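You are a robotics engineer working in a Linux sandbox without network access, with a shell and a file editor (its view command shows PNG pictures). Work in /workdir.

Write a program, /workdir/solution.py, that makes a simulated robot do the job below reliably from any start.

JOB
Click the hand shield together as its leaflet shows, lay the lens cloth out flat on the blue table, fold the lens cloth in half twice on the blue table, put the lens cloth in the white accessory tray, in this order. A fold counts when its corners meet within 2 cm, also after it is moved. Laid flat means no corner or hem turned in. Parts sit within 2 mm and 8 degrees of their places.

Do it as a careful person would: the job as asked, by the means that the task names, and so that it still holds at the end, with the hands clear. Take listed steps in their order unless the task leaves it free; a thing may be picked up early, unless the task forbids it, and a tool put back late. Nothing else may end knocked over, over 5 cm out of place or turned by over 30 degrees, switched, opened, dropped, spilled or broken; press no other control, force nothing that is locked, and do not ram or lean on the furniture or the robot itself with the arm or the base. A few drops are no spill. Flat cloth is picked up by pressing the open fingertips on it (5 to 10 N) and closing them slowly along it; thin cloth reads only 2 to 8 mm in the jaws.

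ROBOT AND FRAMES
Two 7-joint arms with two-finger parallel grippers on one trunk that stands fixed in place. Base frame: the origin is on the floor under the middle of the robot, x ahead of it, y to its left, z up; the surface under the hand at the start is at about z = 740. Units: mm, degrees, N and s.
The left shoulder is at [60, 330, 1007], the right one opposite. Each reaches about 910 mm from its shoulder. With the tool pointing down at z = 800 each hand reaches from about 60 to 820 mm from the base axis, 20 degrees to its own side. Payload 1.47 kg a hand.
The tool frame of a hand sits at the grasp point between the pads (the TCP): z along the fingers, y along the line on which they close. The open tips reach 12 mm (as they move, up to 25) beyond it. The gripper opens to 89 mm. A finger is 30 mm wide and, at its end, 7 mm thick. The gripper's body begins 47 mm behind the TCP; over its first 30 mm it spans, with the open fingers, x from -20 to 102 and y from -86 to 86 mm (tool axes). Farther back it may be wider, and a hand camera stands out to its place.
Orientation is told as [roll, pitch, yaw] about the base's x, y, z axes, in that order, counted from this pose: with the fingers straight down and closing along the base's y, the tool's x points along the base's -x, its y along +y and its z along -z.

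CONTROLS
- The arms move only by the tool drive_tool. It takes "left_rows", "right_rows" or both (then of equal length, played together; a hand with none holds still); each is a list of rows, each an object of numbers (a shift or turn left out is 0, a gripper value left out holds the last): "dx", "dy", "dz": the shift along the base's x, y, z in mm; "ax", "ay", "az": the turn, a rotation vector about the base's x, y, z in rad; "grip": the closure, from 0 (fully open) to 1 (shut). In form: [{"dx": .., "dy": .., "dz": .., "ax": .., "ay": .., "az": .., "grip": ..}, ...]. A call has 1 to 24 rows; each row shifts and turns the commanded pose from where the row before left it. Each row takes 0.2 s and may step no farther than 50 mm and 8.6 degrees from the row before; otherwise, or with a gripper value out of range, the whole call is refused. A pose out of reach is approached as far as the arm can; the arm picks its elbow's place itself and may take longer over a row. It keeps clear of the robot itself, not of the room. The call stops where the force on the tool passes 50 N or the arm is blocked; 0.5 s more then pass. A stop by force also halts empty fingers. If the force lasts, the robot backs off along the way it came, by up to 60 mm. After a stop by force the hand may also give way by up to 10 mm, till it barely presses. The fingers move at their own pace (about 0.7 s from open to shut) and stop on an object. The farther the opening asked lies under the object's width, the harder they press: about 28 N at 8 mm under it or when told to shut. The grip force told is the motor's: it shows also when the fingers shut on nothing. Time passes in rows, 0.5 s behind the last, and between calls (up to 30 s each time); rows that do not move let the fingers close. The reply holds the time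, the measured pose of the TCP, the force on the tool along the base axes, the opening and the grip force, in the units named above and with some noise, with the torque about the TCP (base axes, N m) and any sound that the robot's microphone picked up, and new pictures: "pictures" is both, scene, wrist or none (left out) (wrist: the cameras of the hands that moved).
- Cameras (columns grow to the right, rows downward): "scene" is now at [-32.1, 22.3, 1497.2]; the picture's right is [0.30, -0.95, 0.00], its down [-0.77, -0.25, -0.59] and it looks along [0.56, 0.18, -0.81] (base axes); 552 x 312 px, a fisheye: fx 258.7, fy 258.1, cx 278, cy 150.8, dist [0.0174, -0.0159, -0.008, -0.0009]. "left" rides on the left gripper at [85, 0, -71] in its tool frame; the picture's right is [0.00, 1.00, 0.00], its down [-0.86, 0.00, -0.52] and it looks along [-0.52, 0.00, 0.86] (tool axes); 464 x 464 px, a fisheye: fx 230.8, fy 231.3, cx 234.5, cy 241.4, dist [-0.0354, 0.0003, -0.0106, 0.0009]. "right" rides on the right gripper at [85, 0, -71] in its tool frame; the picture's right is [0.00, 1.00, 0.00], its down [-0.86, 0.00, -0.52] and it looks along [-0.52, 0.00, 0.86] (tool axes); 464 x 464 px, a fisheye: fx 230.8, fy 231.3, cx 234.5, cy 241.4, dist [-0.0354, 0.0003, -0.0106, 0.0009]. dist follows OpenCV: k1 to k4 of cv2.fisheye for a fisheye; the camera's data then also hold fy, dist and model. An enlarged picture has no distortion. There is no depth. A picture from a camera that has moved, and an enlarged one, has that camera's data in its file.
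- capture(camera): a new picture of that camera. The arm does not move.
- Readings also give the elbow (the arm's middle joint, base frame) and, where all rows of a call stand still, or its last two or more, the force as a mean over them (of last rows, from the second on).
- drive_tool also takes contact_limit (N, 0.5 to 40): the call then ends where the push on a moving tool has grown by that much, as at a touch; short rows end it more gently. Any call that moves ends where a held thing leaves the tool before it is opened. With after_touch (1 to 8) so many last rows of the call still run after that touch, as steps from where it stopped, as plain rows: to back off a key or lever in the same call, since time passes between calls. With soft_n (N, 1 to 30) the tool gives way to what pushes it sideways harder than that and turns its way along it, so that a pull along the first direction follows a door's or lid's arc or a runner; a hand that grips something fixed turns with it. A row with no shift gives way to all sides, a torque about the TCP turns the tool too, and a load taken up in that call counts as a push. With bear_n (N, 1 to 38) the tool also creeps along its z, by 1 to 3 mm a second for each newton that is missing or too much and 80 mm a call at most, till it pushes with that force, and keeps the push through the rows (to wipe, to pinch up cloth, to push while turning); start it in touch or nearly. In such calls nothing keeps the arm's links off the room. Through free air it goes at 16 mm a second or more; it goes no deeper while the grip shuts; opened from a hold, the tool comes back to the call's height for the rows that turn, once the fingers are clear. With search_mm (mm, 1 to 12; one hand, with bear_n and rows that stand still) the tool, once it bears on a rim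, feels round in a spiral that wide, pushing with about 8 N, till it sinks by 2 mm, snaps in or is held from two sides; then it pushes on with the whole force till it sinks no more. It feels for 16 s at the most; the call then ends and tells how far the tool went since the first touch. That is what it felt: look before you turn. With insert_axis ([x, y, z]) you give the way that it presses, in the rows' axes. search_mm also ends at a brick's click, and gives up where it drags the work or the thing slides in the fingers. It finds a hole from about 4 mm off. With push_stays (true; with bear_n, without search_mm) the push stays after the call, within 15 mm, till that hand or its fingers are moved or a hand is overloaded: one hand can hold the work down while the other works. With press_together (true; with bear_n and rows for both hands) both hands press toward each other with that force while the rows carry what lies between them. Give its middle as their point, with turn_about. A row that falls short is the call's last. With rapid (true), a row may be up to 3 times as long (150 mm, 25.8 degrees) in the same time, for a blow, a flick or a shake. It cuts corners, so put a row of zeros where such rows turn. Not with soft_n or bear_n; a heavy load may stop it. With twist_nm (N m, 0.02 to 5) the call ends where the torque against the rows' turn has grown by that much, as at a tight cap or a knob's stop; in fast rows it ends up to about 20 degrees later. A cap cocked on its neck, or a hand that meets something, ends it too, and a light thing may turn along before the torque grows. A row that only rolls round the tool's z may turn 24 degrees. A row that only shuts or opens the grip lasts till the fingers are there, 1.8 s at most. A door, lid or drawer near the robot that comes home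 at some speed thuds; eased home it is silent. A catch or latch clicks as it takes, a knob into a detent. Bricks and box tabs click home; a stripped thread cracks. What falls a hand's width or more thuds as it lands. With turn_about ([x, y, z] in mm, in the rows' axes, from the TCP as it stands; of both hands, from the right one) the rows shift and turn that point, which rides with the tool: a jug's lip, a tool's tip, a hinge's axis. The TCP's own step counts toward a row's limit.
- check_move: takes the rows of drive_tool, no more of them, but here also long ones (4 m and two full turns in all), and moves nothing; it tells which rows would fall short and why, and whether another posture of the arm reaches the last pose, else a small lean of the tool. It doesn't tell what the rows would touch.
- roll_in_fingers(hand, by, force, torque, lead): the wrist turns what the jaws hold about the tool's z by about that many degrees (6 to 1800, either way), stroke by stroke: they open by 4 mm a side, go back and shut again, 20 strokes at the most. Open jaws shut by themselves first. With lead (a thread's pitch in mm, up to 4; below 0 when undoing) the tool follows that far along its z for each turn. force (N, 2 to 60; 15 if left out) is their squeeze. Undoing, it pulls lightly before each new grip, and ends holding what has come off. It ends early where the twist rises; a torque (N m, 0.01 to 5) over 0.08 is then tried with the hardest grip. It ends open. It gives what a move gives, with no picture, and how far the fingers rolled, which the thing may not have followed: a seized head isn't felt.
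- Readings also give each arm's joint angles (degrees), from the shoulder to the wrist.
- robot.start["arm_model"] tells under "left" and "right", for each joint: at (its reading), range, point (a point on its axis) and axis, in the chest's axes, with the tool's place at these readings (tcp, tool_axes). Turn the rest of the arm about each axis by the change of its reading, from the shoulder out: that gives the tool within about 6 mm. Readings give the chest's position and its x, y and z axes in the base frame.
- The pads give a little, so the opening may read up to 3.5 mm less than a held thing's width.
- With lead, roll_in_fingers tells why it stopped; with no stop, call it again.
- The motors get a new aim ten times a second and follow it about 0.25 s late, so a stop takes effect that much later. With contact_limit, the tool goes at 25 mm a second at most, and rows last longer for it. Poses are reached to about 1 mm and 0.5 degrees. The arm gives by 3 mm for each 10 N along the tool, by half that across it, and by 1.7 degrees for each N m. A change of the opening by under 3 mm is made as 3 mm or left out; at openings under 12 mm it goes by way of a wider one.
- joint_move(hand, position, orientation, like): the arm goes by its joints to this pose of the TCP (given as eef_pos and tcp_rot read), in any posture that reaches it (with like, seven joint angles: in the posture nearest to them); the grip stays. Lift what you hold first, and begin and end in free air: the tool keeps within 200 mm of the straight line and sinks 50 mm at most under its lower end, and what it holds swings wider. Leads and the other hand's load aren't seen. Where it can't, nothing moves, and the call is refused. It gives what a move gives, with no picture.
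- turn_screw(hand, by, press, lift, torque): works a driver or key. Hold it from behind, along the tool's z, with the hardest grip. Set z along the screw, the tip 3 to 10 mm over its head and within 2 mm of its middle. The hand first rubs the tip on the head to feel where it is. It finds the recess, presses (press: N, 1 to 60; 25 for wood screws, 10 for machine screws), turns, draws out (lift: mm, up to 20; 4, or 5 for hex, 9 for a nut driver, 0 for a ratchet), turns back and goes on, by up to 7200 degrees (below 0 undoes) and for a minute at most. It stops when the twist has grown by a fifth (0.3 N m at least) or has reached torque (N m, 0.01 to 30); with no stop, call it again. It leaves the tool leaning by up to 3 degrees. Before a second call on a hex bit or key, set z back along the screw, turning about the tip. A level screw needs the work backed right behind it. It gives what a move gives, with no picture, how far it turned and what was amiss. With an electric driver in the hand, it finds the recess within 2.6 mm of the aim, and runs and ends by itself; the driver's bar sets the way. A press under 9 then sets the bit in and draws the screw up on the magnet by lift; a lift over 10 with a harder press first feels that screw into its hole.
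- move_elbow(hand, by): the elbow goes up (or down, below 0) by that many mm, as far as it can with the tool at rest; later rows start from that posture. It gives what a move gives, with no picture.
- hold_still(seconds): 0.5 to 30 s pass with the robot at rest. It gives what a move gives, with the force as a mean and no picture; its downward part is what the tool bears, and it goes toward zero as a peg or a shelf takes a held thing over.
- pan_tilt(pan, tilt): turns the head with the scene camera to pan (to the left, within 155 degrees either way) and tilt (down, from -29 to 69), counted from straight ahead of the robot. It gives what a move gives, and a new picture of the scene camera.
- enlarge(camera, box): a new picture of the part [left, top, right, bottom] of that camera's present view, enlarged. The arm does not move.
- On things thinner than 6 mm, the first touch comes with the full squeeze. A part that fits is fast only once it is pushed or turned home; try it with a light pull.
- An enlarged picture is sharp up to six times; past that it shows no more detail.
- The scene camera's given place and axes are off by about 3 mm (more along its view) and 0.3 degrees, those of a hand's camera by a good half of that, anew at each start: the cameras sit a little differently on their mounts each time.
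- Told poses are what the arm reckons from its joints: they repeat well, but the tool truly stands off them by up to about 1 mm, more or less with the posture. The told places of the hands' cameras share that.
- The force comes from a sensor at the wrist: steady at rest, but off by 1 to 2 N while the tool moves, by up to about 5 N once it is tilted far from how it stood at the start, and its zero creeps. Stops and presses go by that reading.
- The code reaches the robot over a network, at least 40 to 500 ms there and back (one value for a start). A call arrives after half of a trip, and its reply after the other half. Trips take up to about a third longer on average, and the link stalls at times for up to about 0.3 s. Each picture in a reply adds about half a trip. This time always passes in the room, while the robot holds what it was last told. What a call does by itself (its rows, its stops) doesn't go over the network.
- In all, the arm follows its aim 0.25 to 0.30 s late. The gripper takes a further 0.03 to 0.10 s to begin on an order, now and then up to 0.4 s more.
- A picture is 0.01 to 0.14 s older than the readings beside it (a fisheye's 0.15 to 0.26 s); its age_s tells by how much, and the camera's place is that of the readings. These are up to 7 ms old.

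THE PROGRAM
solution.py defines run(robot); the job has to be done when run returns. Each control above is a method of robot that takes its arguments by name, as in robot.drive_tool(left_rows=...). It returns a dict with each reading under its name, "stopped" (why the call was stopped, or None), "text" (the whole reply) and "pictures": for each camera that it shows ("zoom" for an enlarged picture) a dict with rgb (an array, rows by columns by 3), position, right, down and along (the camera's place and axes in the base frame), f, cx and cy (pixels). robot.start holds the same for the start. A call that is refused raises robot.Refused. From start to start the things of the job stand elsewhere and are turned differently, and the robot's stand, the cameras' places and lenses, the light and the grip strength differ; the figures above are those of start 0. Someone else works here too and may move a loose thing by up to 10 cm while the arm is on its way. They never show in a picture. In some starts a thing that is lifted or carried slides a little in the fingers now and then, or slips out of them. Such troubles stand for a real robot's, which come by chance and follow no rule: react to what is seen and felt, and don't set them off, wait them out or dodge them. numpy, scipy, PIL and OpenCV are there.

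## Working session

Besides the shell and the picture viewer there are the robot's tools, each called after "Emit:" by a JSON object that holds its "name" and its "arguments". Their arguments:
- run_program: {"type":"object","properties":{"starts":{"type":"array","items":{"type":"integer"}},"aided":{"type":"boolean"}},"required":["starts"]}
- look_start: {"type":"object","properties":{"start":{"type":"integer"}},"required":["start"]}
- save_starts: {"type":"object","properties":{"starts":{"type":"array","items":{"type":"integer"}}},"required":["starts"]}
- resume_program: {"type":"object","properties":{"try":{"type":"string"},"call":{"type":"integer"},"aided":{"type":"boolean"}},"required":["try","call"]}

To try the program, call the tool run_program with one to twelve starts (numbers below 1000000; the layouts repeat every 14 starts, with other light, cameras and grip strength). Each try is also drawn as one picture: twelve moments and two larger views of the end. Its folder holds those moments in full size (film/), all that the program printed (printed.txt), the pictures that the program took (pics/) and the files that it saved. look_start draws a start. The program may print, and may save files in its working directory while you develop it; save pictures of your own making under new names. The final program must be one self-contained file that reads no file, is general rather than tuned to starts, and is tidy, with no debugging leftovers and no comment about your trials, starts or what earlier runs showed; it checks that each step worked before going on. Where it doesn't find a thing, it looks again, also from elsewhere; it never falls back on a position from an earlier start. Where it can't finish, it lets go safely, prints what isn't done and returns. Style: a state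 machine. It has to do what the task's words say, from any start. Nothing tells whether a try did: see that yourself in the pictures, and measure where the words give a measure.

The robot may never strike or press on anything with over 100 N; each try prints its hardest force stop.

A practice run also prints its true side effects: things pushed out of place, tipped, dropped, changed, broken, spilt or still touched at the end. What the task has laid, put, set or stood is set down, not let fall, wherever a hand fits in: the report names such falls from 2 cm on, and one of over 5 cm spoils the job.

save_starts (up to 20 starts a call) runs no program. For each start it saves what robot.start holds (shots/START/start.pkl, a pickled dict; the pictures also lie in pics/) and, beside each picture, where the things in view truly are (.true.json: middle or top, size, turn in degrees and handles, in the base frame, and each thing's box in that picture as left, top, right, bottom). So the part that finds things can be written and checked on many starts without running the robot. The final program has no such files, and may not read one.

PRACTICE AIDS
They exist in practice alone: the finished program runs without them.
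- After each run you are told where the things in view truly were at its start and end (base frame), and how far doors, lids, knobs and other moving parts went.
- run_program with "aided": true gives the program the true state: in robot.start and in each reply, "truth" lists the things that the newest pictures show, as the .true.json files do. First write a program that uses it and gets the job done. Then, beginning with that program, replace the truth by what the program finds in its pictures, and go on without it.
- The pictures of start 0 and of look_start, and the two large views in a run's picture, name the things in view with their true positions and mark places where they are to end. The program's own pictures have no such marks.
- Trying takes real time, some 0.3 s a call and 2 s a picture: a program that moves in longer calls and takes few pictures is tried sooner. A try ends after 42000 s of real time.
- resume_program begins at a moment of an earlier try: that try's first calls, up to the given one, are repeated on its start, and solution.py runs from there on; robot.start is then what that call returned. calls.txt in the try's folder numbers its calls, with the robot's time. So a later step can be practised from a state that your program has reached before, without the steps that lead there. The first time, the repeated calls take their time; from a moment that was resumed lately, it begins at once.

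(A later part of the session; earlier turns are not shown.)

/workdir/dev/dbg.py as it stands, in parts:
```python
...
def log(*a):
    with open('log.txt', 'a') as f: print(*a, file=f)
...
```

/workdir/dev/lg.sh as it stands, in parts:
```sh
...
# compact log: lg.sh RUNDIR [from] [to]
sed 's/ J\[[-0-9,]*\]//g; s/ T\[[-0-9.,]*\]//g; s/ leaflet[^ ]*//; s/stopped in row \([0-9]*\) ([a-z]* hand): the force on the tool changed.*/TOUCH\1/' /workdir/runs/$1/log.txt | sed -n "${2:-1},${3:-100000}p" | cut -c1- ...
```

Emit:
{"name": "run_program", "arguments": {"starts": [42,52,46,49,44,53], "aided": true}}

```text
start 42: the program ran to its end; ended at 423 s after 183 calls; force stops 0; side effects: hs grip is still touched; picture: runs/029_start42/film.png
truly, at the start (base frame, mm): clear cover glass middle [640.0, 12.0, 759.0], turned -90.0 degrees; dark green filter glass middle [560.0, 12.0, 759.0], turned -90.0 degrees; clear cover glass middle [480.0, 12.0, 759.0], turned -90.0 degrees; yellow glass retainer middle [360.0, -14.0, 756.0], turned 65.0 degrees; black shield grip middle [346.0, 214.0, 762.0], turned 180.0 degrees; lens cloth middle [489.0, 511.0, 760.0], its own corners [[486.0, 614.0, 741.0], [547.0, 531.0, 741.0], [427.0, 400.0, 741.0], [446.0, 423.0, 780.0]], 22% lying open; blue table top [670.0, 490.0, 740.0], turned -90.0 degrees; white accessory tray top [519.0, 743.0, 744.0], turned -71.0 degrees; hand shield middle [554.0, 208.0, 766.0], turned -90.0 degrees; short kitting board middle [520.0, 130.0, 749.0], turned -90.0 degrees; shield leaflet middle [833.0, 427.0, 873.0], turned -97.0 degrees
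truly, at the end (base frame, mm): clear cover glass middle [657.0, 207.0, 760.0], turned -90.0 degrees; dark green filter glass middle [658.0, 207.0, 763.0], turned -89.0 degrees; clear cover glass middle [658.0, 207.0, 766.0], turned -89.0 degrees; yellow glass retainer middle [657.0, 207.0, 774.0], turned 90.0 degrees; black shield grip middle [294.0, -480.0, 1009.0], turned 107.0 degrees; lens cloth middle [489.0, 511.0, 760.0], its own corners [[486.0, 614.0, 741.0], [547.0, 531.0, 741.0], [427.0, 400.0, 741.0], [446.0, 423.0, 780.0]], 22% lying open; blue table top [670.0, 490.0, 740.0], turned -90.0 degrees; hand shield middle [611.0, 207.0, 766.0], turned -89.0 degrees; short kitting board middle [520.0, 130.0, 749.0], turned -90.0 degrees; shield leaflet middle [837.0, 428.0, 873.0], turned -96.0 degrees
STAND_GRIP_UP the black grip is not in the fingers
PICK_PART the black grip is not in the fingers
PICK_PART the black grip is not in the fingers
PICK_PART the black grip is not in the fingers
PICK_PART the black grip is not in the fingers
PICK_PART the black grip is not in the fingers
PICK_PART the black grip is not in the fingers
GIVE_UP 423.3

start 52: the program ran to its end; ended at 256 s after 153 calls; force stops 0; side effects: none; picture: runs/029_start52/film.png
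truly, at the start (base frame, mm): clear cover glass middle [640.0, 12.0, 759.0], turned -90.0 degrees; dark green filter glass middle [560.0, 12.0, 759.0], turned -90.0 degrees; clear cover glass middle [480.0, 12.0, 759.0], turned -90.0 degrees; yellow glass retainer middle [355.0, -69.0, 753.0], turned 83.0 degrees; black shield grip middle [374.0, 258.0, 764.0], turned 21.0 degrees; lens cloth middle [520.0, 543.0, 760.0], its own corners [[517.0, 641.0, 741.0], [579.0, 552.0, 741.0], [447.0, 447.0, 742.0], [474.0, 462.0, 744.0]], 26% lying open; blue table top [670.0, 490.0, 740.0], turned -90.0 degrees; white accessory tray top [512.0, 785.0, 744.0], turned -105.0 degrees; hand shield middle [554.0, 208.0, 766.0], turned -90.0 degrees; short kitting board middle [520.0, 130.0, 749.0], turned -90.0 degrees; shield leaflet middle [803.0, 402.0, 873.0], turned -91.0 degrees
truly, at the end (base frame, mm): clear cover glass middle [606.0, 206.0, 760.0], turned -90.0 degrees; dark green filter glass middle [606.0, 206.0, 763.0], turned -90.0 degrees; clear cover glass middle [606.0, 206.0, 766.0], turned -90.0 degrees; yellow glass retainer middle [606.0, 206.0, 774.0], turned 90.0 degrees; black shield grip middle [471.0, 207.0, 774.0], turned -91.0 degrees; lens cloth middle [520.0, 543.0, 760.0], its own corners [[517.0, 641.0, 741.0], [579.0, 552.0, 741.0], [447.0, 447.0, 742.0], [474.0, 462.0, 744.0]], 26% lying open; hand shield middle [560.0, 206.0, 766.0], turned -90.0 degrees; short kitting board middle [520.0, 130.0, 749.0], turned -90.0 degrees; shield leaflet middle [803.0, 402.0, 873.0], turned -91.0 degrees
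DONE 255.6

start 46: the program ran to its end; ended at 185 s after 119 calls; force stops 0; side effects: none; picture: runs/029_start46/film.png
truly, at the start (base frame, mm): clear cover glass middle [690.0, -138.0, 759.0], turned -90.0 degrees; dark green filter glass middle [610.0, -138.0, 759.0], turned -90.0 degrees; clear cover glass middle [530.0, -138.0, 759.0], turned -90.0 degrees; yellow glass retainer middle [412.0, -225.0, 753.0], turned 81.0 degrees; black shield grip middle [434.0, 55.0, 771.0], turned 0.0 degrees; lens cloth middle [524.0, 328.0, 759.0], its own corners [[500.0, 421.0, 741.0], [573.0, 345.0, 741.0], [487.0, 219.0, 741.0], [482.0, 248.0, 741.0]], 19% lying open; blue table top [720.0, 340.0, 740.0], turned -90.0 degrees; white accessory tray top [551.0, 582.0, 744.0], turned -72.0 degrees; short kitting board middle [570.0, -20.0, 749.0], turned -90.0 degrees; hand shield middle [604.0, 58.0, 766.0], turned -90.0 degrees
truly, at the end (base frame, mm): clear cover glass middle [656.0, 57.0, 760.0], turned -91.0 degrees; dark green filter glass middle [656.0, 57.0, 763.0], turned -91.0 degrees; clear cover glass middle [657.0, 58.0, 766.0], turned -91.0 degrees; yellow glass retainer middle [656.0, 58.0, 774.0], turned 89.0 degrees; black shield grip middle [521.0, 60.0, 774.0], turned -91.0 degrees; lens cloth middle [524.0, 328.0, 759.0], its own corners [[500.0, 421.0, 741.0], [573.0, 345.0, 741.0], [487.0, 219.0, 741.0], [482.0, 248.0, 741.0]], 19% lying open; blue table top [720.0, 340.0, 740.0], turned -90.0 degrees; white accessory tray top [551.0, 582.0, 744.0], turned -72.0 degrees; hand shield middle [610.0, 59.0, 766.0], turned -91.0 degrees; short kitting board middle [570.0, -20.0, 749.0], turned -90.0 degrees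; white accessory tray middle [551.0, 582.0, 755.0], turned -72.0 degrees
DONE 184.5

start 49: the program ran to its end; ended at 222 s after 141 calls; force stops 0; side effects: none; picture: runs/029_start49/film.png
truly, at the start (base frame, mm): clear cover glass middle [690.0, -188.0, 759.0], turned -90.0 degrees; dark green filter glass middle [610.0, -188.0, 759.0], turned -90.0 degrees; clear cover glass middle [530.0, -188.0, 759.0], turned -90.0 degrees; yellow glass retainer middle [446.0, -244.0, 756.0], turned 113.0 degrees; black shield grip middle [434.0, 5.0, 771.0], turned 0.0 degrees; lens cloth middle [575.0, 262.0, 760.0], its own corners [[566.0, 359.0, 741.0], [634.0, 281.0, 743.0], [538.0, 159.0, 741.0], [574.0, 181.0, 760.0]], 19% lying open; blue table top [720.0, 290.0, 740.0], turned -90.0 degrees; white accessory tray top [634.0, 535.0, 744.0], turned -92.0 degrees; hand shield middle [604.0, 8.0, 766.0], turned -90.0 degrees; short kitting board middle [570.0, -70.0, 749.0], turned -90.0 degrees; shield leaflet middle [885.0, 170.0, 873.0], turned -81.0 degrees; white accessory tray middle [634.0, 535.0, 755.0], turned -92.0 degrees
truly, at the end (base frame, mm): clear cover glass middle [653.0, 10.0, 760.0], turned -91.0 degrees; dark green filter glass middle [653.0, 9.0, 763.0], turned -91.0 degrees; clear cover glass middle [653.0, 9.0, 766.0], turned -91.0 degrees; yellow glass retainer middle [653.0, 9.0, 774.0], turned 89.0 degrees; black shield grip middle [434.0, 5.0, 771.0], turned 0.0 degrees; lens cloth middle [575.0, 262.0, 760.0], its own corners [[566.0, 359.0, 741.0], [634.0, 281.0, 743.0], [538.0, 159.0, 741.0], [574.0, 181.0, 760.0]], 19% lying open; blue table top [720.0, 290.0, 740.0], turned -90.0 degrees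; white accessory tray top [634.0, 535.0, 744.0], turned -92.0 degrees; short kitting board middle [570.0, -70.0, 749.0], turned -90.0 degrees; hand shield middle [606.0, 10.0, 766.0], turned -91.0 degrees; shield leaflet middle [885.0, 170.0, 873.0], turned -81.0 degrees; white accessory tray middle [634.0, 535.0, 755.0], turned -92.0 degrees
CHECK_PART the window holder is not where it was
SURVEY the window holder is not where it was
SURVEY the window holder is not where it was
SURVEY the window holder is not where it was
SEAT_PART the yellow retainer does not snap in
slid
SURVEY the window holder is not where it was
GIVE_UP 221.6

start 44: the program ran to its end; ended at 219 s after 154 calls; force stops 0; side effects: none; picture: runs/029_start44/film.png
truly, at the start (base frame, mm): clear cover glass middle [640.0, 12.0, 759.0], turned -90.0 degrees; dark green filter glass middle [560.0, 12.0, 759.0], turned -90.0 degrees; clear cover glass middle [480.0, 12.0, 759.0], turned -90.0 degrees; yellow glass retainer middle [383.0, -55.0, 756.0], turned 46.0 degrees; black shield grip middle [384.0, 205.0, 771.0], turned 0.0 degrees; lens cloth middle [461.0, 463.0, 760.0], its own corners [[434.0, 566.0, 741.0], [471.0, 438.0, 741.0], [422.0, 347.0, 741.0], [493.0, 382.0, 770.0]], 21% lying open; blue table top [670.0, 490.0, 740.0], turned -90.0 degrees; white accessory tray top [500.0, 763.0, 744.0], turned -86.0 degrees; short kitting board middle [520.0, 130.0, 749.0], turned -90.0 degrees; hand shield middle [554.0, 208.0, 766.0], turned -90.0 degrees
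truly, at the end (base frame, mm): clear cover glass middle [609.0, 208.0, 760.0], turned -90.0 degrees; dark green filter glass middle [609.0, 208.0, 763.0], turned -90.0 degrees; clear cover glass middle [609.0, 209.0, 766.0], turned -89.0 degrees; yellow glass retainer middle [609.0, 209.0, 774.0], turned 90.0 degrees; black shield grip middle [474.0, 208.0, 774.0], turned -90.0 degrees; lens cloth middle [461.0, 463.0, 760.0], its own corners [[434.0, 566.0, 741.0], [471.0, 438.0, 741.0], [422.0, 347.0, 741.0], [493.0, 382.0, 770.0]], 21% lying open; white accessory tray top [500.0, 763.0, 744.0], turned -86.0 degrees; hand shield middle [562.0, 208.0, 766.0], turned -90.0 degrees; short kitting board middle [520.0, 130.0, 749.0], turned -90.0 degrees
SEAT_PART the clear cover glass jams
LINE_UP the dark green filter glass does not go in
DONE 219.2

start 53: the program ran to its end; ended at 329 s after 169 calls; force stops 0; side effects: none; picture: runs/029_start53/film.png
truly, at the start (base frame, mm): clear cover glass middle [690.0, -188.0, 759.0], turned -90.0 degrees; dark green filter glass middle [610.0, -188.0, 759.0], turned -90.0 degrees; clear cover glass middle [530.0, -188.0, 759.0], turned -90.0 degrees; yellow glass retainer middle [419.0, -261.0, 755.0], turned -126.0 degrees; black shield grip middle [434.0, 5.0, 771.0], turned 0.0 degrees; lens cloth middle [609.0, 289.0, 760.0], its own corners [[601.0, 386.0, 741.0], [653.0, 289.0, 742.0], [552.0, 202.0, 742.0], [566.0, 228.0, 778.0]], 18% lying open; blue table top [720.0, 290.0, 740.0], turned -90.0 degrees; white accessory tray top [596.0, 521.0, 744.0], turned -103.0 degrees; short kitting board middle [570.0, -70.0, 749.0], turned -90.0 degrees; hand shield middle [604.0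, 8.0, 766.0], turned -90.0 degrees
truly, at the end (base frame, mm): clear cover glass middle [660.0, 7.0, 760.0], turned -90.0 degrees; dark green filter glass middle [659.0, 7.0, 763.0], turned -91.0 degrees; clear cover glass middle [660.0, 8.0, 766.0], turned -90.0 degrees; yellow glass retainer middle [660.0, 7.0, 774.0], turned -91.0 degrees; black shield grip middle [525.0, 8.0, 774.0], turned -90.0 degrees; lens cloth middle [609.0, 289.0, 760.0], its own corners [[601.0, 386.0, 741.0], [653.0, 289.0, 742.0], [552.0, 202.0, 742.0], [566.0, 228.0, 778.0]], 18% lying open; blue table top [720.0, 290.0, 740.0], turned -90.0 degrees; white accessory tray top [596.0, 521.0, 744.0], turned -103.0 degrees; hand shield middle [613.0, 8.0, 766.0], turned -90.0 degrees; short kitting board middle [570.0, -70.0, 749.0], turned -90.0 degrees; white accessory tray middle [596.0, 521.0, 755.0], turned -103.0 degrees
LINE_UP the clear cover glass does not go in
FIND_PART the black grip is not in sight
LINE_UP the grip socket is not where it was
slid
DONE 328.3
```

```bash
cd /workdir; cl() { sed 's/ J\[[-0-9,]*\]//g; s/ r \[3[23][0-9.]*,-4[78][^w]*w88...0..//; s/ l \[3[23][0-9.]*,4[78][^w]*w88...0..//; s/ leaflet[^ ]*//; s/ cover[^ ]*//g; s/ green[^ ]*//; s/stopped in row \([0-9]*\) ([a-z]* hand): the force on the tool changed.*/TOUCH\1/' runs/$1/log.txt; }; cl 029_start42 | awk '/STAND_GRIP/{p=1} p' | sed 's/ T\[[-0-9.,]*\]//g' | cut -c1-200 | head -50; cl 029_start42 | grep "fit window" | cut -c1-70 | head -20
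```

```text
== STAND_GRIP_UP
t177.6 l [329.8,479.8,1020.7] [0.0,0.2,180.0] F[0.2,-0.5,0.3] w62.7/0.0  
t181.9 l [329.7,479.6,1020.5] [0.0,0.2,180.0] F[0.3,-0.2,0.5] w62.7/0.0 r [354.5,248.5,823.8] [-0.2,0.1,-104.3] F[-0.2,0.4,-0.6] w64.1/0.1  
t184.8 r [355.1,248.9,772.8] [-0.2,0.0,-104.3] F[-0.4,0.1,-0.5] w64.1/0.1  
t186.1 r [355.3,249.0,773.3] [-0.2,0.1,-104.3] F[-0.3,0.4,0.4] w46.8/27.6  
!! the black grip is not in the fingers
t188.0 l [329.7,480.1,843.2] [-0.3,-0.1,-180.0] F[0.4,-0.4,0.3] w74.8/0.1 r [354.9,248.4,773.2] [-0.1,0.0,-104.4] F[-0.9,-0.4,0.1] w46.8/27.8  
t192.6 l [329.7,479.6,842.6] [-0.3,0.0,180.0] F[0.3,-0.2,0.3] w74.8/0.1 r [329.4,-480.9,1020.0] [-0.2,0.0,-180.0] F[0.3,0.5,-1.0] w46.8/28.0  
== SURVEY
t193.7 l [329.5,479.9,909.8] [-0.4,0.2,180.0] F[-0.1,-0.2,-0.1] w74.8/0.0 r [329.4,-481.2,1019.9] [-0.2,0.0,-179.9] F[0.1,0.6,-1.1] w46.8/28.8  
t195.7 l [395.4,190.2,1028.1] [-0.4,8.2,-179.8] F[0.0,-0.5,0.1] w74.8/0.0 r [329.3,-481.4,1020.0] [-0.2,0.0,-180.0] F[0.1,0.7,-1.0] w46.8/27.8  
t197.0 l [394.4,190.7,1027.6] [0.5,8.0,179.8] F[0.4,-0.5,0.1] w70.0/0.0 r [329.5,-481.1,1020.0] [-0.2,0.0,-179.9] F[0.2,0.6,-0.7] w46.8/28.0  
  pic 022_survey glass[603,207,774]y89t0 shield[293,-481,1009]y104t104 shield[556,208,766]y-90t0
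    locate window holder [600.  207.4 770.1] yaw 87.0 tilt 15.4 share 0.94
    locate window holder [583.5 187.7 802.9] yaw 97.5 tilt 22.1 share 0.47
    locate window holder [509.  179.  824.4] yaw 122.2 tilt 52.2 share 0.29
    locate window holder [500.8 248.1 748.6] yaw 89.5 tilt 26.8 share 0.49
t200.1 l [383.2,276.3,871.2] [0.4,-0.2,176.8] F[0.1,-0.4,0.3] w70.0/0.0  
  pic 023_sits glass[603,207,774]y89t0 shield[293,-481,1009]y104t104 shield[556,208,766]y-90t0
    fit black grip [462.8 216.7 753. ] yaw -0.3 moved [-3.19  0.5   0.  ] [0.  0.  2.7] share 0.26
== FIND_PART
    locate black grip [597.2 205.8 786.1] yaw 85.5 tilt 19.7 share 0.81
    locate black grip [450.3 481.5 717.8] yaw -88.9 tilt 86.1 share 0.57
    locate black grip [583.3 256.7 805.2] yaw -95.7 tilt 113.2 share 0.47
    locate black grip [514.  206.7 810.5] yaw 3.8 tilt 42.0 share 0.67
t217.1 l [536.5,121.4,869.8] [0.4,-0.2,-94.8] F[0.0,-0.3,0.1] w70.0/0.0 r [329.5,-481.2,1019.8] [-0.2,0.0,-180.0] F[0.0,0.6,-0.7] w46.8/27.8  
  pic 024_find glass[603,207,774]y89t0 shield[293,-481,1009]y104t104 shield[556,208,766]y-90t0
    locate black grip [599.2 194.1 779.9] yaw 89.4 tilt 18.1 share 0.69
== PICK_PART
t222.3 l [577.9,228.4,847.3] [18.4,1.3,-91.0] F[0.5,-0.5,0.4] w50.1/0.0 r [329.6,-480.9,1019.7] [-0.2,0.0,-179.9] F[0.2,0.5,-1.0] w46.8/28.4  
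t225.0 l [591.9,229.1,805.1] [18.4,1.3,-91.0] F[0.2,-0.3,0.4] w50.1/0.1 r [329.5,-481.1,1019.8] [-0.2,0.0,-180.0] F[0.0,0.4,-0.9] w46.8/28.0  
t226.5 l [591.4,229.0,804.3] [18.3,1.3,-91.1] F[-1.5,-0.9,0.1] w16.0/0.9  
!! the black grip is not in the fingers
t228.0 l [592.1,229.4,843.8] [18.6,1.0,-91.0] F[0.7,-0.4,0.2] w28.3/0.1 r [329.6,-480.9,1019.8] [-0.2,0.0,-179.9] F[0.6,0.4,-0.8] w46.8/28.1  
t229.3 l [591.6,229.2,842.9] [18.5,1.0,-91.1] F[0.2,-0.4,0.2] w28.0/0.1 r [330.5,-480.2,1019.7] [-0.2,0.0,-180.0] F[-0.1,0.1,-0.7] w46.8/28.1  
== SURVEY
t232.6 l [428.8,37.5,1028.3] [0.1,7.7,-179.7] F[0.1,-0.3,0.5] w69.7/0.0 r [330.4,-480.2,1020.3] [0.3,0.0,-180.0] F[0.2,0.5,-0.7] w46.8/27.6  
  pic 025_survey glass[616,207,774]y89t0 shield[294,-480,1009]y104t104 shield[570,208,766]y-91t0
    locate window holder [609.8 197.  780.2] yaw 88.8 tilt 3.5 share 0.93
    locate window holder [521.  254.9 755.1] yaw 89.8 tilt 39.4 share 0.49
    locate window holder [530.8 157.2 817.7] yaw 117.7 tilt 38.5 share 0.36
    locate window holder [518.3 207.7 678.7] yaw 89.0 tilt 9.9 share 0.70
t235.9 l [396.5,264.1,872.4] [0.1,-0.3,179.3] F[0.3,-0.4,0.4] w69.7/0.1 r [330.2,-480.2,1020.2] [0.3,0.0,-180.0] F[0.1,0.6,-0.9] w46.8/28.2  
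  pic 026_sits glass[616,207,774]y89t0 shield[294,-480,1009]y104t104 shield[570,208,766]y-91t0
    fit black grip [475.9 212.6 753. ] yaw -1.3 moved [-4.44  4.1   0.  ] [ 0.   0.  -0.1] share 0.22
== FIND_PART
    locate black grip [621.3 200.7 768.3] yaw 89.9 tilt 41.3 share 0.76
    locate black grip [516.7 469.9 723.6] yaw -129.1 tilt 63.9 share 0.67
    locate black grip [603.2 206.4 819.3] yaw -86.2 tilt 27.9 share 0.62
    locate black grip [615.8 111.  809.7] yaw -14.4 tilt 33.9 share 0.41
    fit window holder [600.  207.7 753. ] yaw -90.2 moved [1.27 0.68 0
    fit window holder [600.  208.2 753. ] yaw -90.2 moved [-0.5  -0.02
    fit window holder [600.3 207.6 753. ] yaw -90.3 moved [0.57 0.29 0
    fit window holder [599.8 208.1 753. ] yaw -90.3 moved [-0.48 -0.46
    fit window holder [600.7 207.1 753. ] yaw -90.4 moved [0.98 0.87 0
    fit window holder [600.4 207.7 753. ] yaw -90.4 moved [-0.58 -0.31
    fit window holder [601.9 207.2 753. ] yaw -90.5 moved [0.48 1.51 0
    fit window holder [601.1 208.  753. ] yaw -90.5 moved [-0.73 -0.8 
    fit window holder [603.  206.1 753. ] yaw -90.5 moved [1.84 1.96 0
```

```bash
cd /workdir; cl() { sed 's/ J\[[-0-9,]*\]//g; s/ r \[3[23][0-9.]*,-4[78][^w]*w88...0..//; s/ l \[3[23][0-9.]*,4[78][^w]*w88...0..//; s/ leaflet[^ ]*//; s/ cover[^ ]*//g; s/ green[^ ]*//; s/stopped in row \([0-9]*\) ([a-z]* hand): the force on the tool changed.*/TOUCH\1/' runs/$1/log.txt; }; cl 029_start49 | awk '/fit yellow/{p=1} p' | sed 's/ T\[[-0-9.,]*\]//g' | cut -c1-160 | head -44; echo; cl 029_start44 | grep -B14 "!!" | cut -c1-150
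```

```text
    fit yellow retainer [651.7   6.6 799.5] yaw 89.9 moved [-0.09 -0.12  0.87] [-0.   0.3  0. ] share 0.83
t119.4 r [651.4,6.3,812.9] [-0.1,0.2,-90.1] F[0.0,-0.4,-0.2] w51.1/28.2  
t120.6 r [651.6,6.5,802.8] [-0.1,0.2,-90.1] F[0.2,0.0,-0.1] w51.1/28.2  
t121.8 r [651.5,6.5,803.0] [-0.1,0.2,-90.1] F[0.3,-0.2,0.0] w51.1/28.3  
  pic 017_line_up glass[651,7,782]y89t0 shield[434,5,771]y0t0 shield[605,7,766]y-90t0
    fit window holder [652.8   6.6 753. ] yaw 89.7 moved [-0.28 -0.78  0.  ] [0. 0. 0.] share 0.83
    fit yellow retainer [651.6   6.4 777.9] yaw 89.9 moved [-0.08  0.    0.  ] [0. 0. 0.] share 0.96
t124.7 r [653.8,6.0,799.9] [-5.4,-2.1,-90.2] F[0.2,0.0,1.8] w51.1/27.7  
t127.3 r [654.4,7.5,796.4] [-0.1,0.3,-90.4] F[0.7,0.1,3.3] w51.1/27.4  
== SEAT_PART
t128.5 r [654.4,7.5,796.4] [-0.2,0.3,-90.4] F[-0.2,0.1,0.9] w51.1/27.8 TOUCH2
t130.2 r [653.7,7.4,796.0] [0.3,0.6,-90.3] F[1.4,0.4,13.6] w51.1/27.4  
t131.8 r [653.8,7.5,795.0] [0.7,0.9,-90.4] F[1.7,0.8,22.3] w51.1/27.8  heard: snap
t133.4 r [653.9,7.5,795.0] [0.1,0.4,-90.3] F[-0.9,-0.5,0.9] w51.1/28.0  
t134.8 r [653.1,6.9,841.0] [-0.1,0.4,-90.3] F[-0.1,-0.3,-1.0] w62.9/0.0  
== CHECK_PART
t136.4 r [651.8,-79.0,860.3] [0.1,0.0,-90.3] F[-0.1,-0.1,0.3] w62.9/0.1  
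  pic 018_measure_mount glass[653,8,774]y89t0 shield[434,5,771]y0t0 shield[607,9,766]y-91t0
    fit window holder [653.    6.7 753. ] yaw 89.2 moved [ 0.07 -0.27  0.  ] [ 0.   0.  -0.5] share 0.44
!! the window holder is not where it was
t138.1 r [651.6,-78.3,844.2] [0.1,0.0,-90.3] F[-0.2,-0.3,0.1] w74.9/0.1  
t139.5 r [651.5,-78.4,843.5] [0.1,0.0,-90.3] F[-0.1,-0.3,0.1] w74.9/0.1  
== SURVEY
t142.9 r [446.2,-9.3,1027.7] [0.1,8.2,-179.7] F[-0.3,0.1,0.2] w70.1/0.0  
  pic 019_survey glass[653,8,774]y89t0 shield[434,5,771]y0t0 shield[607,9,766]y-91t0
    locate window holder [656.4   4.5 731.4] yaw 88.1 tilt 7.6 share 0.88
    locate window holder [652.6   5.7 816.4] yaw 80.3 tilt 27.9 share 0.58
    locate window holder [673.    0.8 751.7] yaw 103.1 tilt 38.9 share 0.35
    locate window holder [680.5  41.4 762.2] yaw 29.4 tilt 0.0 share 0.16
t147.6 r [643.0,-81.2,860.4] [-0.3,0.3,-91.8] F[-0.2,-0.5,0.2] w70.1/0.0  
  pic 020_measure_mount glass[653,8,774]y89t0 shield[434,5,771]y0t0 shield[607,9,766]y-91t0
    fit window holder [642.8   7.  753. ] yaw 89.3 moved [3.1  3.42 0.  ] [0.  0.  1.2] share 0.39
!! the window holder is not where it was
t149.4 r [643.7,-80.4,844.3] [-0.2,0.3,-91.9] F[-0.3,-0.3,0.4] w82.1/0.1  
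t150.8 r [643.4,-80.7,843.5] [-0.3,0.3,-91.9] F[-0.1,-0.2,0.3] w82.1/0.1  
== SURVEY
t154.2 r [479.2,-159.8,1028.5] [0.5,8.0,-179.8] F[0.0,-0.1,0.0] w70.1/0.0  
  pic 021_survey glass[653,8,774]y89t0 shield[434,5,771]y0t0 shield[607,9,766]y-91t0
    locate window holder [656.4  20.6 720.9] yaw 90.9 tilt 11.7 share 0.84
    locate window holder [673.7   1.6 762.2] yaw 64.0 tilt 0.0 share 0.28
    locate window holder [553.4   5.5 685.2] yaw 88.3 tilt 6.6 share 0.71
    locate window holder [647.4 -50.2 831.7] yaw 46.9 tilt 42.5 share 0.26
t158.7 r [647.8,-84.6,860.6] [0.3,-0.3,-89.5] F[0.3,0.0,0.3] w70.1/0.1  
  pic 022_measure_mount glass[653,8,774]y89t0 shield[434,5,771]y0t0 shield[607,9,766]y-91t0

t30.3 l [599.9,208.3,809.9] [0.1,0.6,89.6] F[-0.4,0.0,0.1] T[0.0,-0.06,0.01] w50.8/16.0  
t31.3 l [600.1,208.4,799.5] [0.1,0.5,89.6] F[0.0,-0.2,-0.1] T[0.03,-0.01,0.0] w50.8/16.4  
t32.4  
  pic 005_line_up glass[383,-55,756]y46t0 shield[384,205,771]y0t0 shield[554,208,766]y-90t0
    fit window holder [599.8 207.6 753. ] yaw -90.2 moved [-0.59 -0.57  0.  ] [0. 0. 0.] share 0.85
    fit clear glass [600.2 207.1 778.3] yaw -90.4 moved [0.17 0.   0.  ] [0. 0. 0.] share 0.97
t34.6 l [600.3,209.0,797.0] [5.5,0.4,89.8] F[-4.2,0.3,7.4] T[0.12,-0.2,0.08] w50.8/16.0  
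t35.8 l [600.2,209.4,802.0] [5.9,0.5,89.6] F[-0.7,-0.1,0.0] T[0.01,-0.1,0.0] w50.8/16.0  
t37.8 l [600.3,208.0,795.5] [5.7,0.9,89.5] F[-2.5,0.7,4.1] T[-0.2,-0.18,-0.07] w50.8/16.1  
t39.0 l [600.1,208.4,801.7] [5.9,0.5,89.6] F[-1.1,0.0,0.1] T[0.0,-0.18,0.01] w50.8/16.4  
t41.0 l [600.0,209.4,793.4] [5.9,0.5,89.6] F[-0.4,-0.3,-0.2] T[0.04,-0.06,0.01] w50.8/16.3  
t43.0 l [600.8,209.1,794.3] [0.4,0.3,89.5] F[-1.1,1.2,5.5] T[0.15,0.15,-0.03] w50.8/16.2  
== SEAT_PART
t44.0 l [600.8,209.0,794.5] [0.4,0.4,89.5] F[-0.8,0.1,1.4] T[0.07,0.02,0.0] w50.8/16.6 TOUCH2
!! the clear glass jams
--
t79.5 l [601.0,209.7,800.1] [-0.2,-0.1,89.7] F[-0.2,-0.3,0.0] T[0.05,-0.04,0.01] w50.8/17.1  
  pic 011_line_up glass[383,-55,756]y46t0 shield[384,205,771]y0t0 shield[555,209,766]y-90t0
    fit window holder [600.9 208.9 753. ] yaw -90.2 moved [-0.3 -0.4  0. ] [0. 0. 0.] share 0.85
    fit dark filter glass [601.  208.7 778.5] yaw -90.3 moved [0.7 0.  0. ] [0. 0. 0.] share 0.87
t81.7 l [602.2,210.8,797.1] [5.1,0.0,89.7] F[-2.8,0.0,5.2] T[0.11,-0.17,0.05] w50.8/16.8  
t82.9 l [601.7,210.8,801.8] [5.4,0.0,89.6] F[-0.6,-0.2,0.3] T[0.03,-0.11,0.0] w50.8/17.1  
t85.0 l [602.6,209.7,796.8] [5.0,-0.1,89.7] F[-2.4,0.4,6.0] T[0.15,-0.2,0.04] w50.8/16.7  
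t86.2 l [601.8,209.7,801.9] [5.4,0.0,89.6] F[-0.6,-0.3,0.5] T[0.04,-0.12,-0.01] w50.8/16.6  
t88.2 l [602.5,208.9,795.6] [5.1,0.3,89.8] F[-0.1,0.4,3.1] T[-0.12,-0.19,0.05] w50.8/17.0  
t89.4 l [602.3,209.1,801.8] [5.4,0.0,89.6] F[-0.5,-0.3,0.0] T[0.04,-0.09,-0.01] w50.8/16.4  
t91.4 l [602.4,210.3,797.0] [5.0,-0.1,89.7] F[-1.8,0.0,4.9] T[0.17,-0.16,0.04] w50.8/17.0  
t92.6 l [601.3,209.9,801.8] [5.4,0.0,89.6] F[-0.7,-0.3,0.1] T[0.05,-0.12,0.0] w50.8/17.2  
t94.7 l [602.4,209.1,795.3] [5.2,0.4,89.6] F[-1.8,0.4,3.7] T[-0.11,-0.11,-0.07] w50.8/16.6  
t95.8 l [601.2,209.1,802.6] [5.4,0.0,89.6] F[-0.7,-0.4,0.1] T[0.07,-0.1,-0.01] w50.8/16.9  
!! the dark filter glass does not go in
```

```bash
cd /workdir; cat > dev/cl.sh <<'E'
#!/bin/bash
sed 's/ J\[[-0-9,]*\]//g; s/ r \[3[23][0-9.]*,-4[78][^w]*w88...0..//; s/ l \[3[23][0-9.]*,4[78][^w]*w88...0..//; s/ leaflet[^ ]*//; s/ cover\[[^ ]*//g; s/ green\[[^ ]*//; s/stopped in row \([0-9]*\) ([a-z]* hand): the force on the tool changed.*/TOUCH\1/' /workdir/runs/$1/log.txt | if [ -z "$T" ]; then sed 's/ T\[[-0-9.,]*\]//g'; else cat; fi | cut -c1-${W:-170}
E
chmod +x dev/cl.sh; dev/cl.sh 029_start53 | awk '/fit grip socket/{p=1} p' | grep -v "locate window" | head -100;  dev/cl.sh 029_start42 | grep -B9 "STAND_GRIP"
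```

```text
    fit grip socket [556.1   6.9 753. ] yaw -0.1 moved [ 6.79 -4.51  0.  ] [0.  0.  1.5] share 1.00
== FIND_PART
    locate black grip [434.7   5.7 771. ] yaw 89.9 tilt 0.0 share 0.97
    locate black grip [ 568.2 -209.9  792.5] yaw 11.6 tilt 35.3 share 0.56
    locate black grip [ 640.3 -214.7  783.7] yaw 178.9 tilt 31.4 share 0.67
    locate black grip [630.   -8.  836.9] yaw 84.7 tilt 83.3 share 0.55
t186.6 r [374.5,-80.2,869.1] [0.2,0.0,-90.1] F[-0.4,-0.1,-0.1] w62.7/0.0  
  pic 022_find glass[656,7,774]y-90t0 shield[442,-91,771]y-1t0 shield[610,7,766]y-90t0
    locate black grip [427.6 -14.  764. ] yaw 90.0 tilt 90.0 share 0.43
t191.2 r [373.8,-79.7,909.9] [0.3,0.1,-90.1] F[-0.7,0.0,-0.2] w62.7/0.0  
t194.4 r [668.9,-221.6,909.2] [0.2,0.0,-1.2] F[-0.7,-0.3,-0.1] w62.7/0.0  
t195.9 r [668.2,-222.1,870.8] [-0.3,0.1,-1.2] F[-0.6,-0.6,-0.4] w62.7/0.0  
  pic 023_find glass[656,7,774]y-90t0 shield[442,-91,771]y-1t0 shield[610,7,766]y-90t0
    locate black grip [ 646.9 -240.4  750.4] yaw -0.4 tilt 88.8 share 0.47
!! the black grip is not in sight
t201.4 r [667.8,-221.5,842.7] [-0.3,0.1,-1.2] F[-0.6,0.0,-0.5] w74.9/0.0  
t202.8 r [668.0,-221.4,843.1] [-0.3,0.1,-1.2] F[-0.4,-0.1,-0.1] w74.9/0.1  
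== SURVEY
t208.4 r [446.3,-10.5,1028.1] [0.2,7.9,-179.9] F[-0.5,-0.4,-0.1] w70.0/0.1  
  pic 024_survey glass[656,7,774]y-90t0 shield[442,-91,771]y-1t0 shield[610,7,766]y-90t0
t211.7 r [438.3,77.1,871.7] [0.2,-0.3,176.5] F[-0.4,-0.2,0.0] w70.0/0.0  
  pic 025_sits glass[656,7,774]y-90t0 shield[442,-91,771]y-1t0 shield[610,7,766]y-90t0
    fit black grip [516.5  16.6 753. ] yaw -1.3 moved [-2.93 -1.05  0.  ] [0.  0.  2.3] share 0.27
== FIND_PART
    locate black grip [442.1 -91.3 771. ] yaw 89.4 tilt 0.0 share 0.99
    locate black grip [652.6  -0.8 780.4] yaw -82.0 tilt 27.9 share 0.89
    locate black grip [666.9  85.4 793.2] yaw -174.4 tilt 121.6 share 0.55
    locate black grip [636.2  56.1 803.9] yaw -95.5 tilt 112.8 share 0.42
t229.3 r [382.0,-177.1,869.3] [0.2,0.0,-90.6] F[-0.5,0.0,-0.1] w70.0/0.2  
  pic 026_find glass[656,7,774]y-90t0 shield[442,-91,771]y-1t0 shield[610,7,766]y-90t0
    locate black grip [441.6 -90.8 771. ] yaw 88.8 tilt 0.0 share 0.96
== PICK_PART
t234.4 r [443.5,-56.5,841.2] [0.1,-0.1,-91.2] F[-0.6,-0.4,-0.2] w50.2/0.1  
t237.1 r [443.5,-56.5,796.9] [0.1,-0.1,-91.2] F[-0.3,-0.1,0.0] w50.2/0.0  
t238.7 r [443.3,-56.6,796.8] [0.2,-0.1,-91.2] F[-0.3,0.0,-0.1] w28.1/28.1  
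== LINE_UP
t240.0 r [443.3,-57.3,844.8] [0.1,-0.1,-91.2] F[-0.5,-0.4,-0.7] w28.1/27.7  
t243.6 r [590.5,11.3,844.8] [0.2,-0.2,176.7] F[-0.2,-0.4,-0.7] w28.1/27.8  
  pic 027_size_up glass[656,7,774]y-90t0 shield[555,14,819]y-94t0 shield[610,7,766]y-90t0
    fit black grip [553.9  12.9 798.5] yaw -3.3 moved [-1.44 -0.3   0.58] [0. 0. 0.] share 0.84
t245.4 r [556.7,14.2,824.9] [0.2,-0.2,176.8] F[-0.5,-0.5,-0.5] w28.1/27.2  
t246.6 r [557.0,13.7,813.8] [0.2,-0.2,176.7] F[-0.5,0.2,-0.4] w28.1/27.8  
t247.8 r [557.0,13.7,814.3] [0.2,-0.2,176.7] F[-0.4,0.1,-0.5] w28.1/27.9  
  pic 028_line_up glass[656,7,774]y-90t0 shield[522,16,789]y-94t0 shield[610,7,766]y-90t0
    fit grip socket [555.6  15.7 753. ] yaw -3.7 moved [1.17 0.64 0.  ] [0. 0. 0.] share 0.23
!! the grip socket is not where it was
== LINE_UP
t249.3 r [556.2,14.3,843.7] [0.3,-0.3,176.8] F[-0.2,-0.6,-1.0] w28.1/27.5  
t250.7 r [588.8,12.8,844.1] [-0.1,0.1,176.2] F[-0.4,-0.3,-0.7] w28.1/28.7  
  pic 029_size_up glass[656,7,774]y-90t0 shield[554,16,819]y-94t1 shield[610,7,766]y-90t0
    fit black grip [557.   13.9 805.5] yaw -3.8 moved [ 3.17 -1.1   8.44] [0. 0. 0.] share 0.70
!! slid
== PUT_BACK
t252.2  
t255.8 r [441.4,-59.3,836.1] [-0.2,-0.2,-91.4] F[-0.3,0.0,-0.6] w28.1/27.7  
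t256.9 r [441.5,-58.0,804.6] [0.0,0.0,-91.5] F[-0.3,0.0,-0.7] w28.1/28.4  
t258.4 r [441.6,-58.9,796.6] [0.0,0.0,-91.5] F[-0.6,-0.8,0.3] w28.1/27.7 TOUCH4
t259.9 r [441.3,-58.8,842.8] [0.0,0.0,-91.4] F[-0.2,0.0,-0.2] w39.9/0.0  
== SURVEY
t263.3 r [481.0,-163.4,1027.8] [-0.1,8.4,-179.9] F[0.0,0.0,-0.5] w70.0/0.0  
  pic 030_survey glass[656,7,774]y-90t0 shield[440,-94,771]y-2t0 shield[610,7,766]y-90t0
t267.0 r [469.1,4.9,851.0] [0.0,0.4,-179.7] F[-0.4,-0.3,-0.3] w70.0/0.0  
  pic 031_measure_mount glass[656,7,774]y-90t0 shield[440,-94,771]y-2t0 shield[610,7,766]y-90t0
    fit grip socket [556.1   7.  753. ] yaw 0.0 moved [1.35 1.57 0.  ] [ 0.   0.  -0.2] share 1.00
== FIND_PART
    locate black grip [643.3 -14.5 811.3] yaw -99.2 tilt 34.4 share 0.79
    locate black grip [440.6 -93.  771. ] yaw 88.8 tilt 0.0 share 0.99
    locate black grip [654.6  33.8 848. ] yaw 13.3 tilt 35.6 share 0.71
    locate black grip [593.4 175.9 809. ] yaw -130.6 tilt 127.8 share 0.68
t283.7 r [377.2,-177.7,869.9] [0.1,0.1,-91.3] F[-0.2,-0.8,-0.4] w70.0/0.1  
  pic 032_find glass[656,7,774]y-90t0 shield[440,-94,771]y-2t0 shield[610,7,766]y-90t0
    locate black grip [440.7 -93.3 771. ] yaw 88.0 tilt 0.0 share 0.96
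== PICK_PART
t289.0 r [440.7,-57.9,841.6] [-0.1,0.0,-91.9] F[-0.4,-0.8,0.0] w50.2/0.1  
t291.8 r [440.9,-58.7,797.4] [-0.1,0.0,-91.8] F[-0.2,-0.5,-0.1] w50.2/0.1  
t293.5 r [441.0,-58.5,797.8] [0.0,0.0,-91.8] F[0.2,-0.4,0.2] w28.1/28.3  
== LINE_UP
t294.8 r [440.0,-58.8,845.2] [-0.1,0.0,-91.9] F[-0.3,-0.2,-0.9] w28.1/28.1  
t298.3 r [590.2,7.2,844.5] [0.0,0.0,-179.9] F[-0.3,-0.3,-0.6] w28.1/27.5  
  pic 033_size_up glass[656,7,774]y-90t0 shield[555,7,818]y-90t0 shield[610,7,766]y-90t0
    fit black grip [553.4   6.9 796.9] yaw 0.1 moved [-1.8  -0.28 -0.61] [0. 0. 0.] share 0.96
t300.2 r [557.1,7.5,825.8] [0.0,0.0,-179.8] F[-0.2,-0.5,-0.3] w28.1/27.9  
t301.4 r [557.3,6.6,816.2] [0.1,0.0,-179.8] F[-0.3,-0.2,-0.1] w28.1/27.8  
t302.7  
  pic 034_line_up glass[656,7,774]y-90t0 shield[522,7,789]y-90t0 shield[610,7,766]y-90t0
    fit grip socket [559.9   5.9 753. ] yaw 0.0 moved [ 3.71 -1.1   0.  ] [0. 0. 0.] share 0.79
    fit black grip [520.5   6.3 768.5] yaw 0.1 moved [0. 0. 0.] [0. 0. 0.] share 0.91
t305.7 r [566.0,13.9,814.1] [10.0,-7.0,179.6] F[-1.6,-1.3,3.0] w28.1/27.5  
t307.2 r [565.4,12.8,820.2] [10.1,-7.1,179.6] F[-0.8,-0.9,-0.7] w28.1/28.3  
t309.4 r [564.4,13.5,813.9] [10.1,-7.1,179.6] F[-2.6,-2.0,4.0] w28.1/28.2  
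t310.9 r [564.2,13.7,819.6] [10.1,-7.1,179.6] F[-0.9,-0.9,-0.3] w28.1/27.8  
t313.1 r [563.5,13.5,811.2] [10.1,-7.2,179.6] F[-1.9,-1.0,0.1] w28.1/27.9  
t316.8 r [560.6,7.7,807.5] [0.1,0.2,-179.9] F[-0.3,-0.4,-0.4] w28.1/28.1  
== SEAT_PART
t318.2 r [560.6,7.6,802.0] [0.1,0.2,-179.9] F[-0.6,-0.2,0.4] w28.1/27.8 TOUCH2
t320.1 r [560.4,7.6,801.7] [-0.3,0.8,-179.9] F[-1.7,-1.3,15.6] w28.1/27.4  
t321.7 r [560.3,7.7,800.5] [-0.5,0.9,-179.8] F[-0.5,0.2,23.8] w28.1/28.1  heard: snap
t323.4 r [560.4,7.9,800.6] [-0.3,0.7,-179.8] F[-1.3,-0.5,0.1] w28.1/27.8  
t325.7 r [560.6,7.7,841.2] [0.1,0.1,-179.9] F[-0.6,0.0,-0.2] w39.9/0.0  
== CHECK_PART
    locate black grip [609.3 206.8 763.6] yaw -85.9 tilt 72.3 share 0.57
t160.6 l [357.7,81.8,869.9] [0.1,0.1,59.5] F[0.3,-0.2,0.1] w62.7/0.2  
  pic 020_find glass[603,207,774]y89t0 shield[346,214,762]y180t104 shield[556,208,766]y-90t0
    locate black grip [360.7   4.1 774.4] yaw 92.2 tilt 13.4 share 0.50
t165.1 l [357.8,82.2,910.0] [0.0,0.1,59.6] F[0.4,-0.1,0.1] w62.7/0.0  
t169.8 l [276.4,133.6,909.6] [0.2,0.0,-104.2] F[0.1,-0.1,0.4] w62.7/0.1  
t171.2 l [276.1,133.6,870.4] [-0.3,0.2,-104.3] F[0.0,-0.2,0.5] w62.7/0.0  
  pic 021_find glass[603,207,774]y89t0 shield[346,214,762]y180t104 shield[556,208,766]y-90t0
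    locate black grip [346.3 214.8 759. ] yaw 75.6 tilt 96.9 share 0.81
== STAND_GRIP_UP
```

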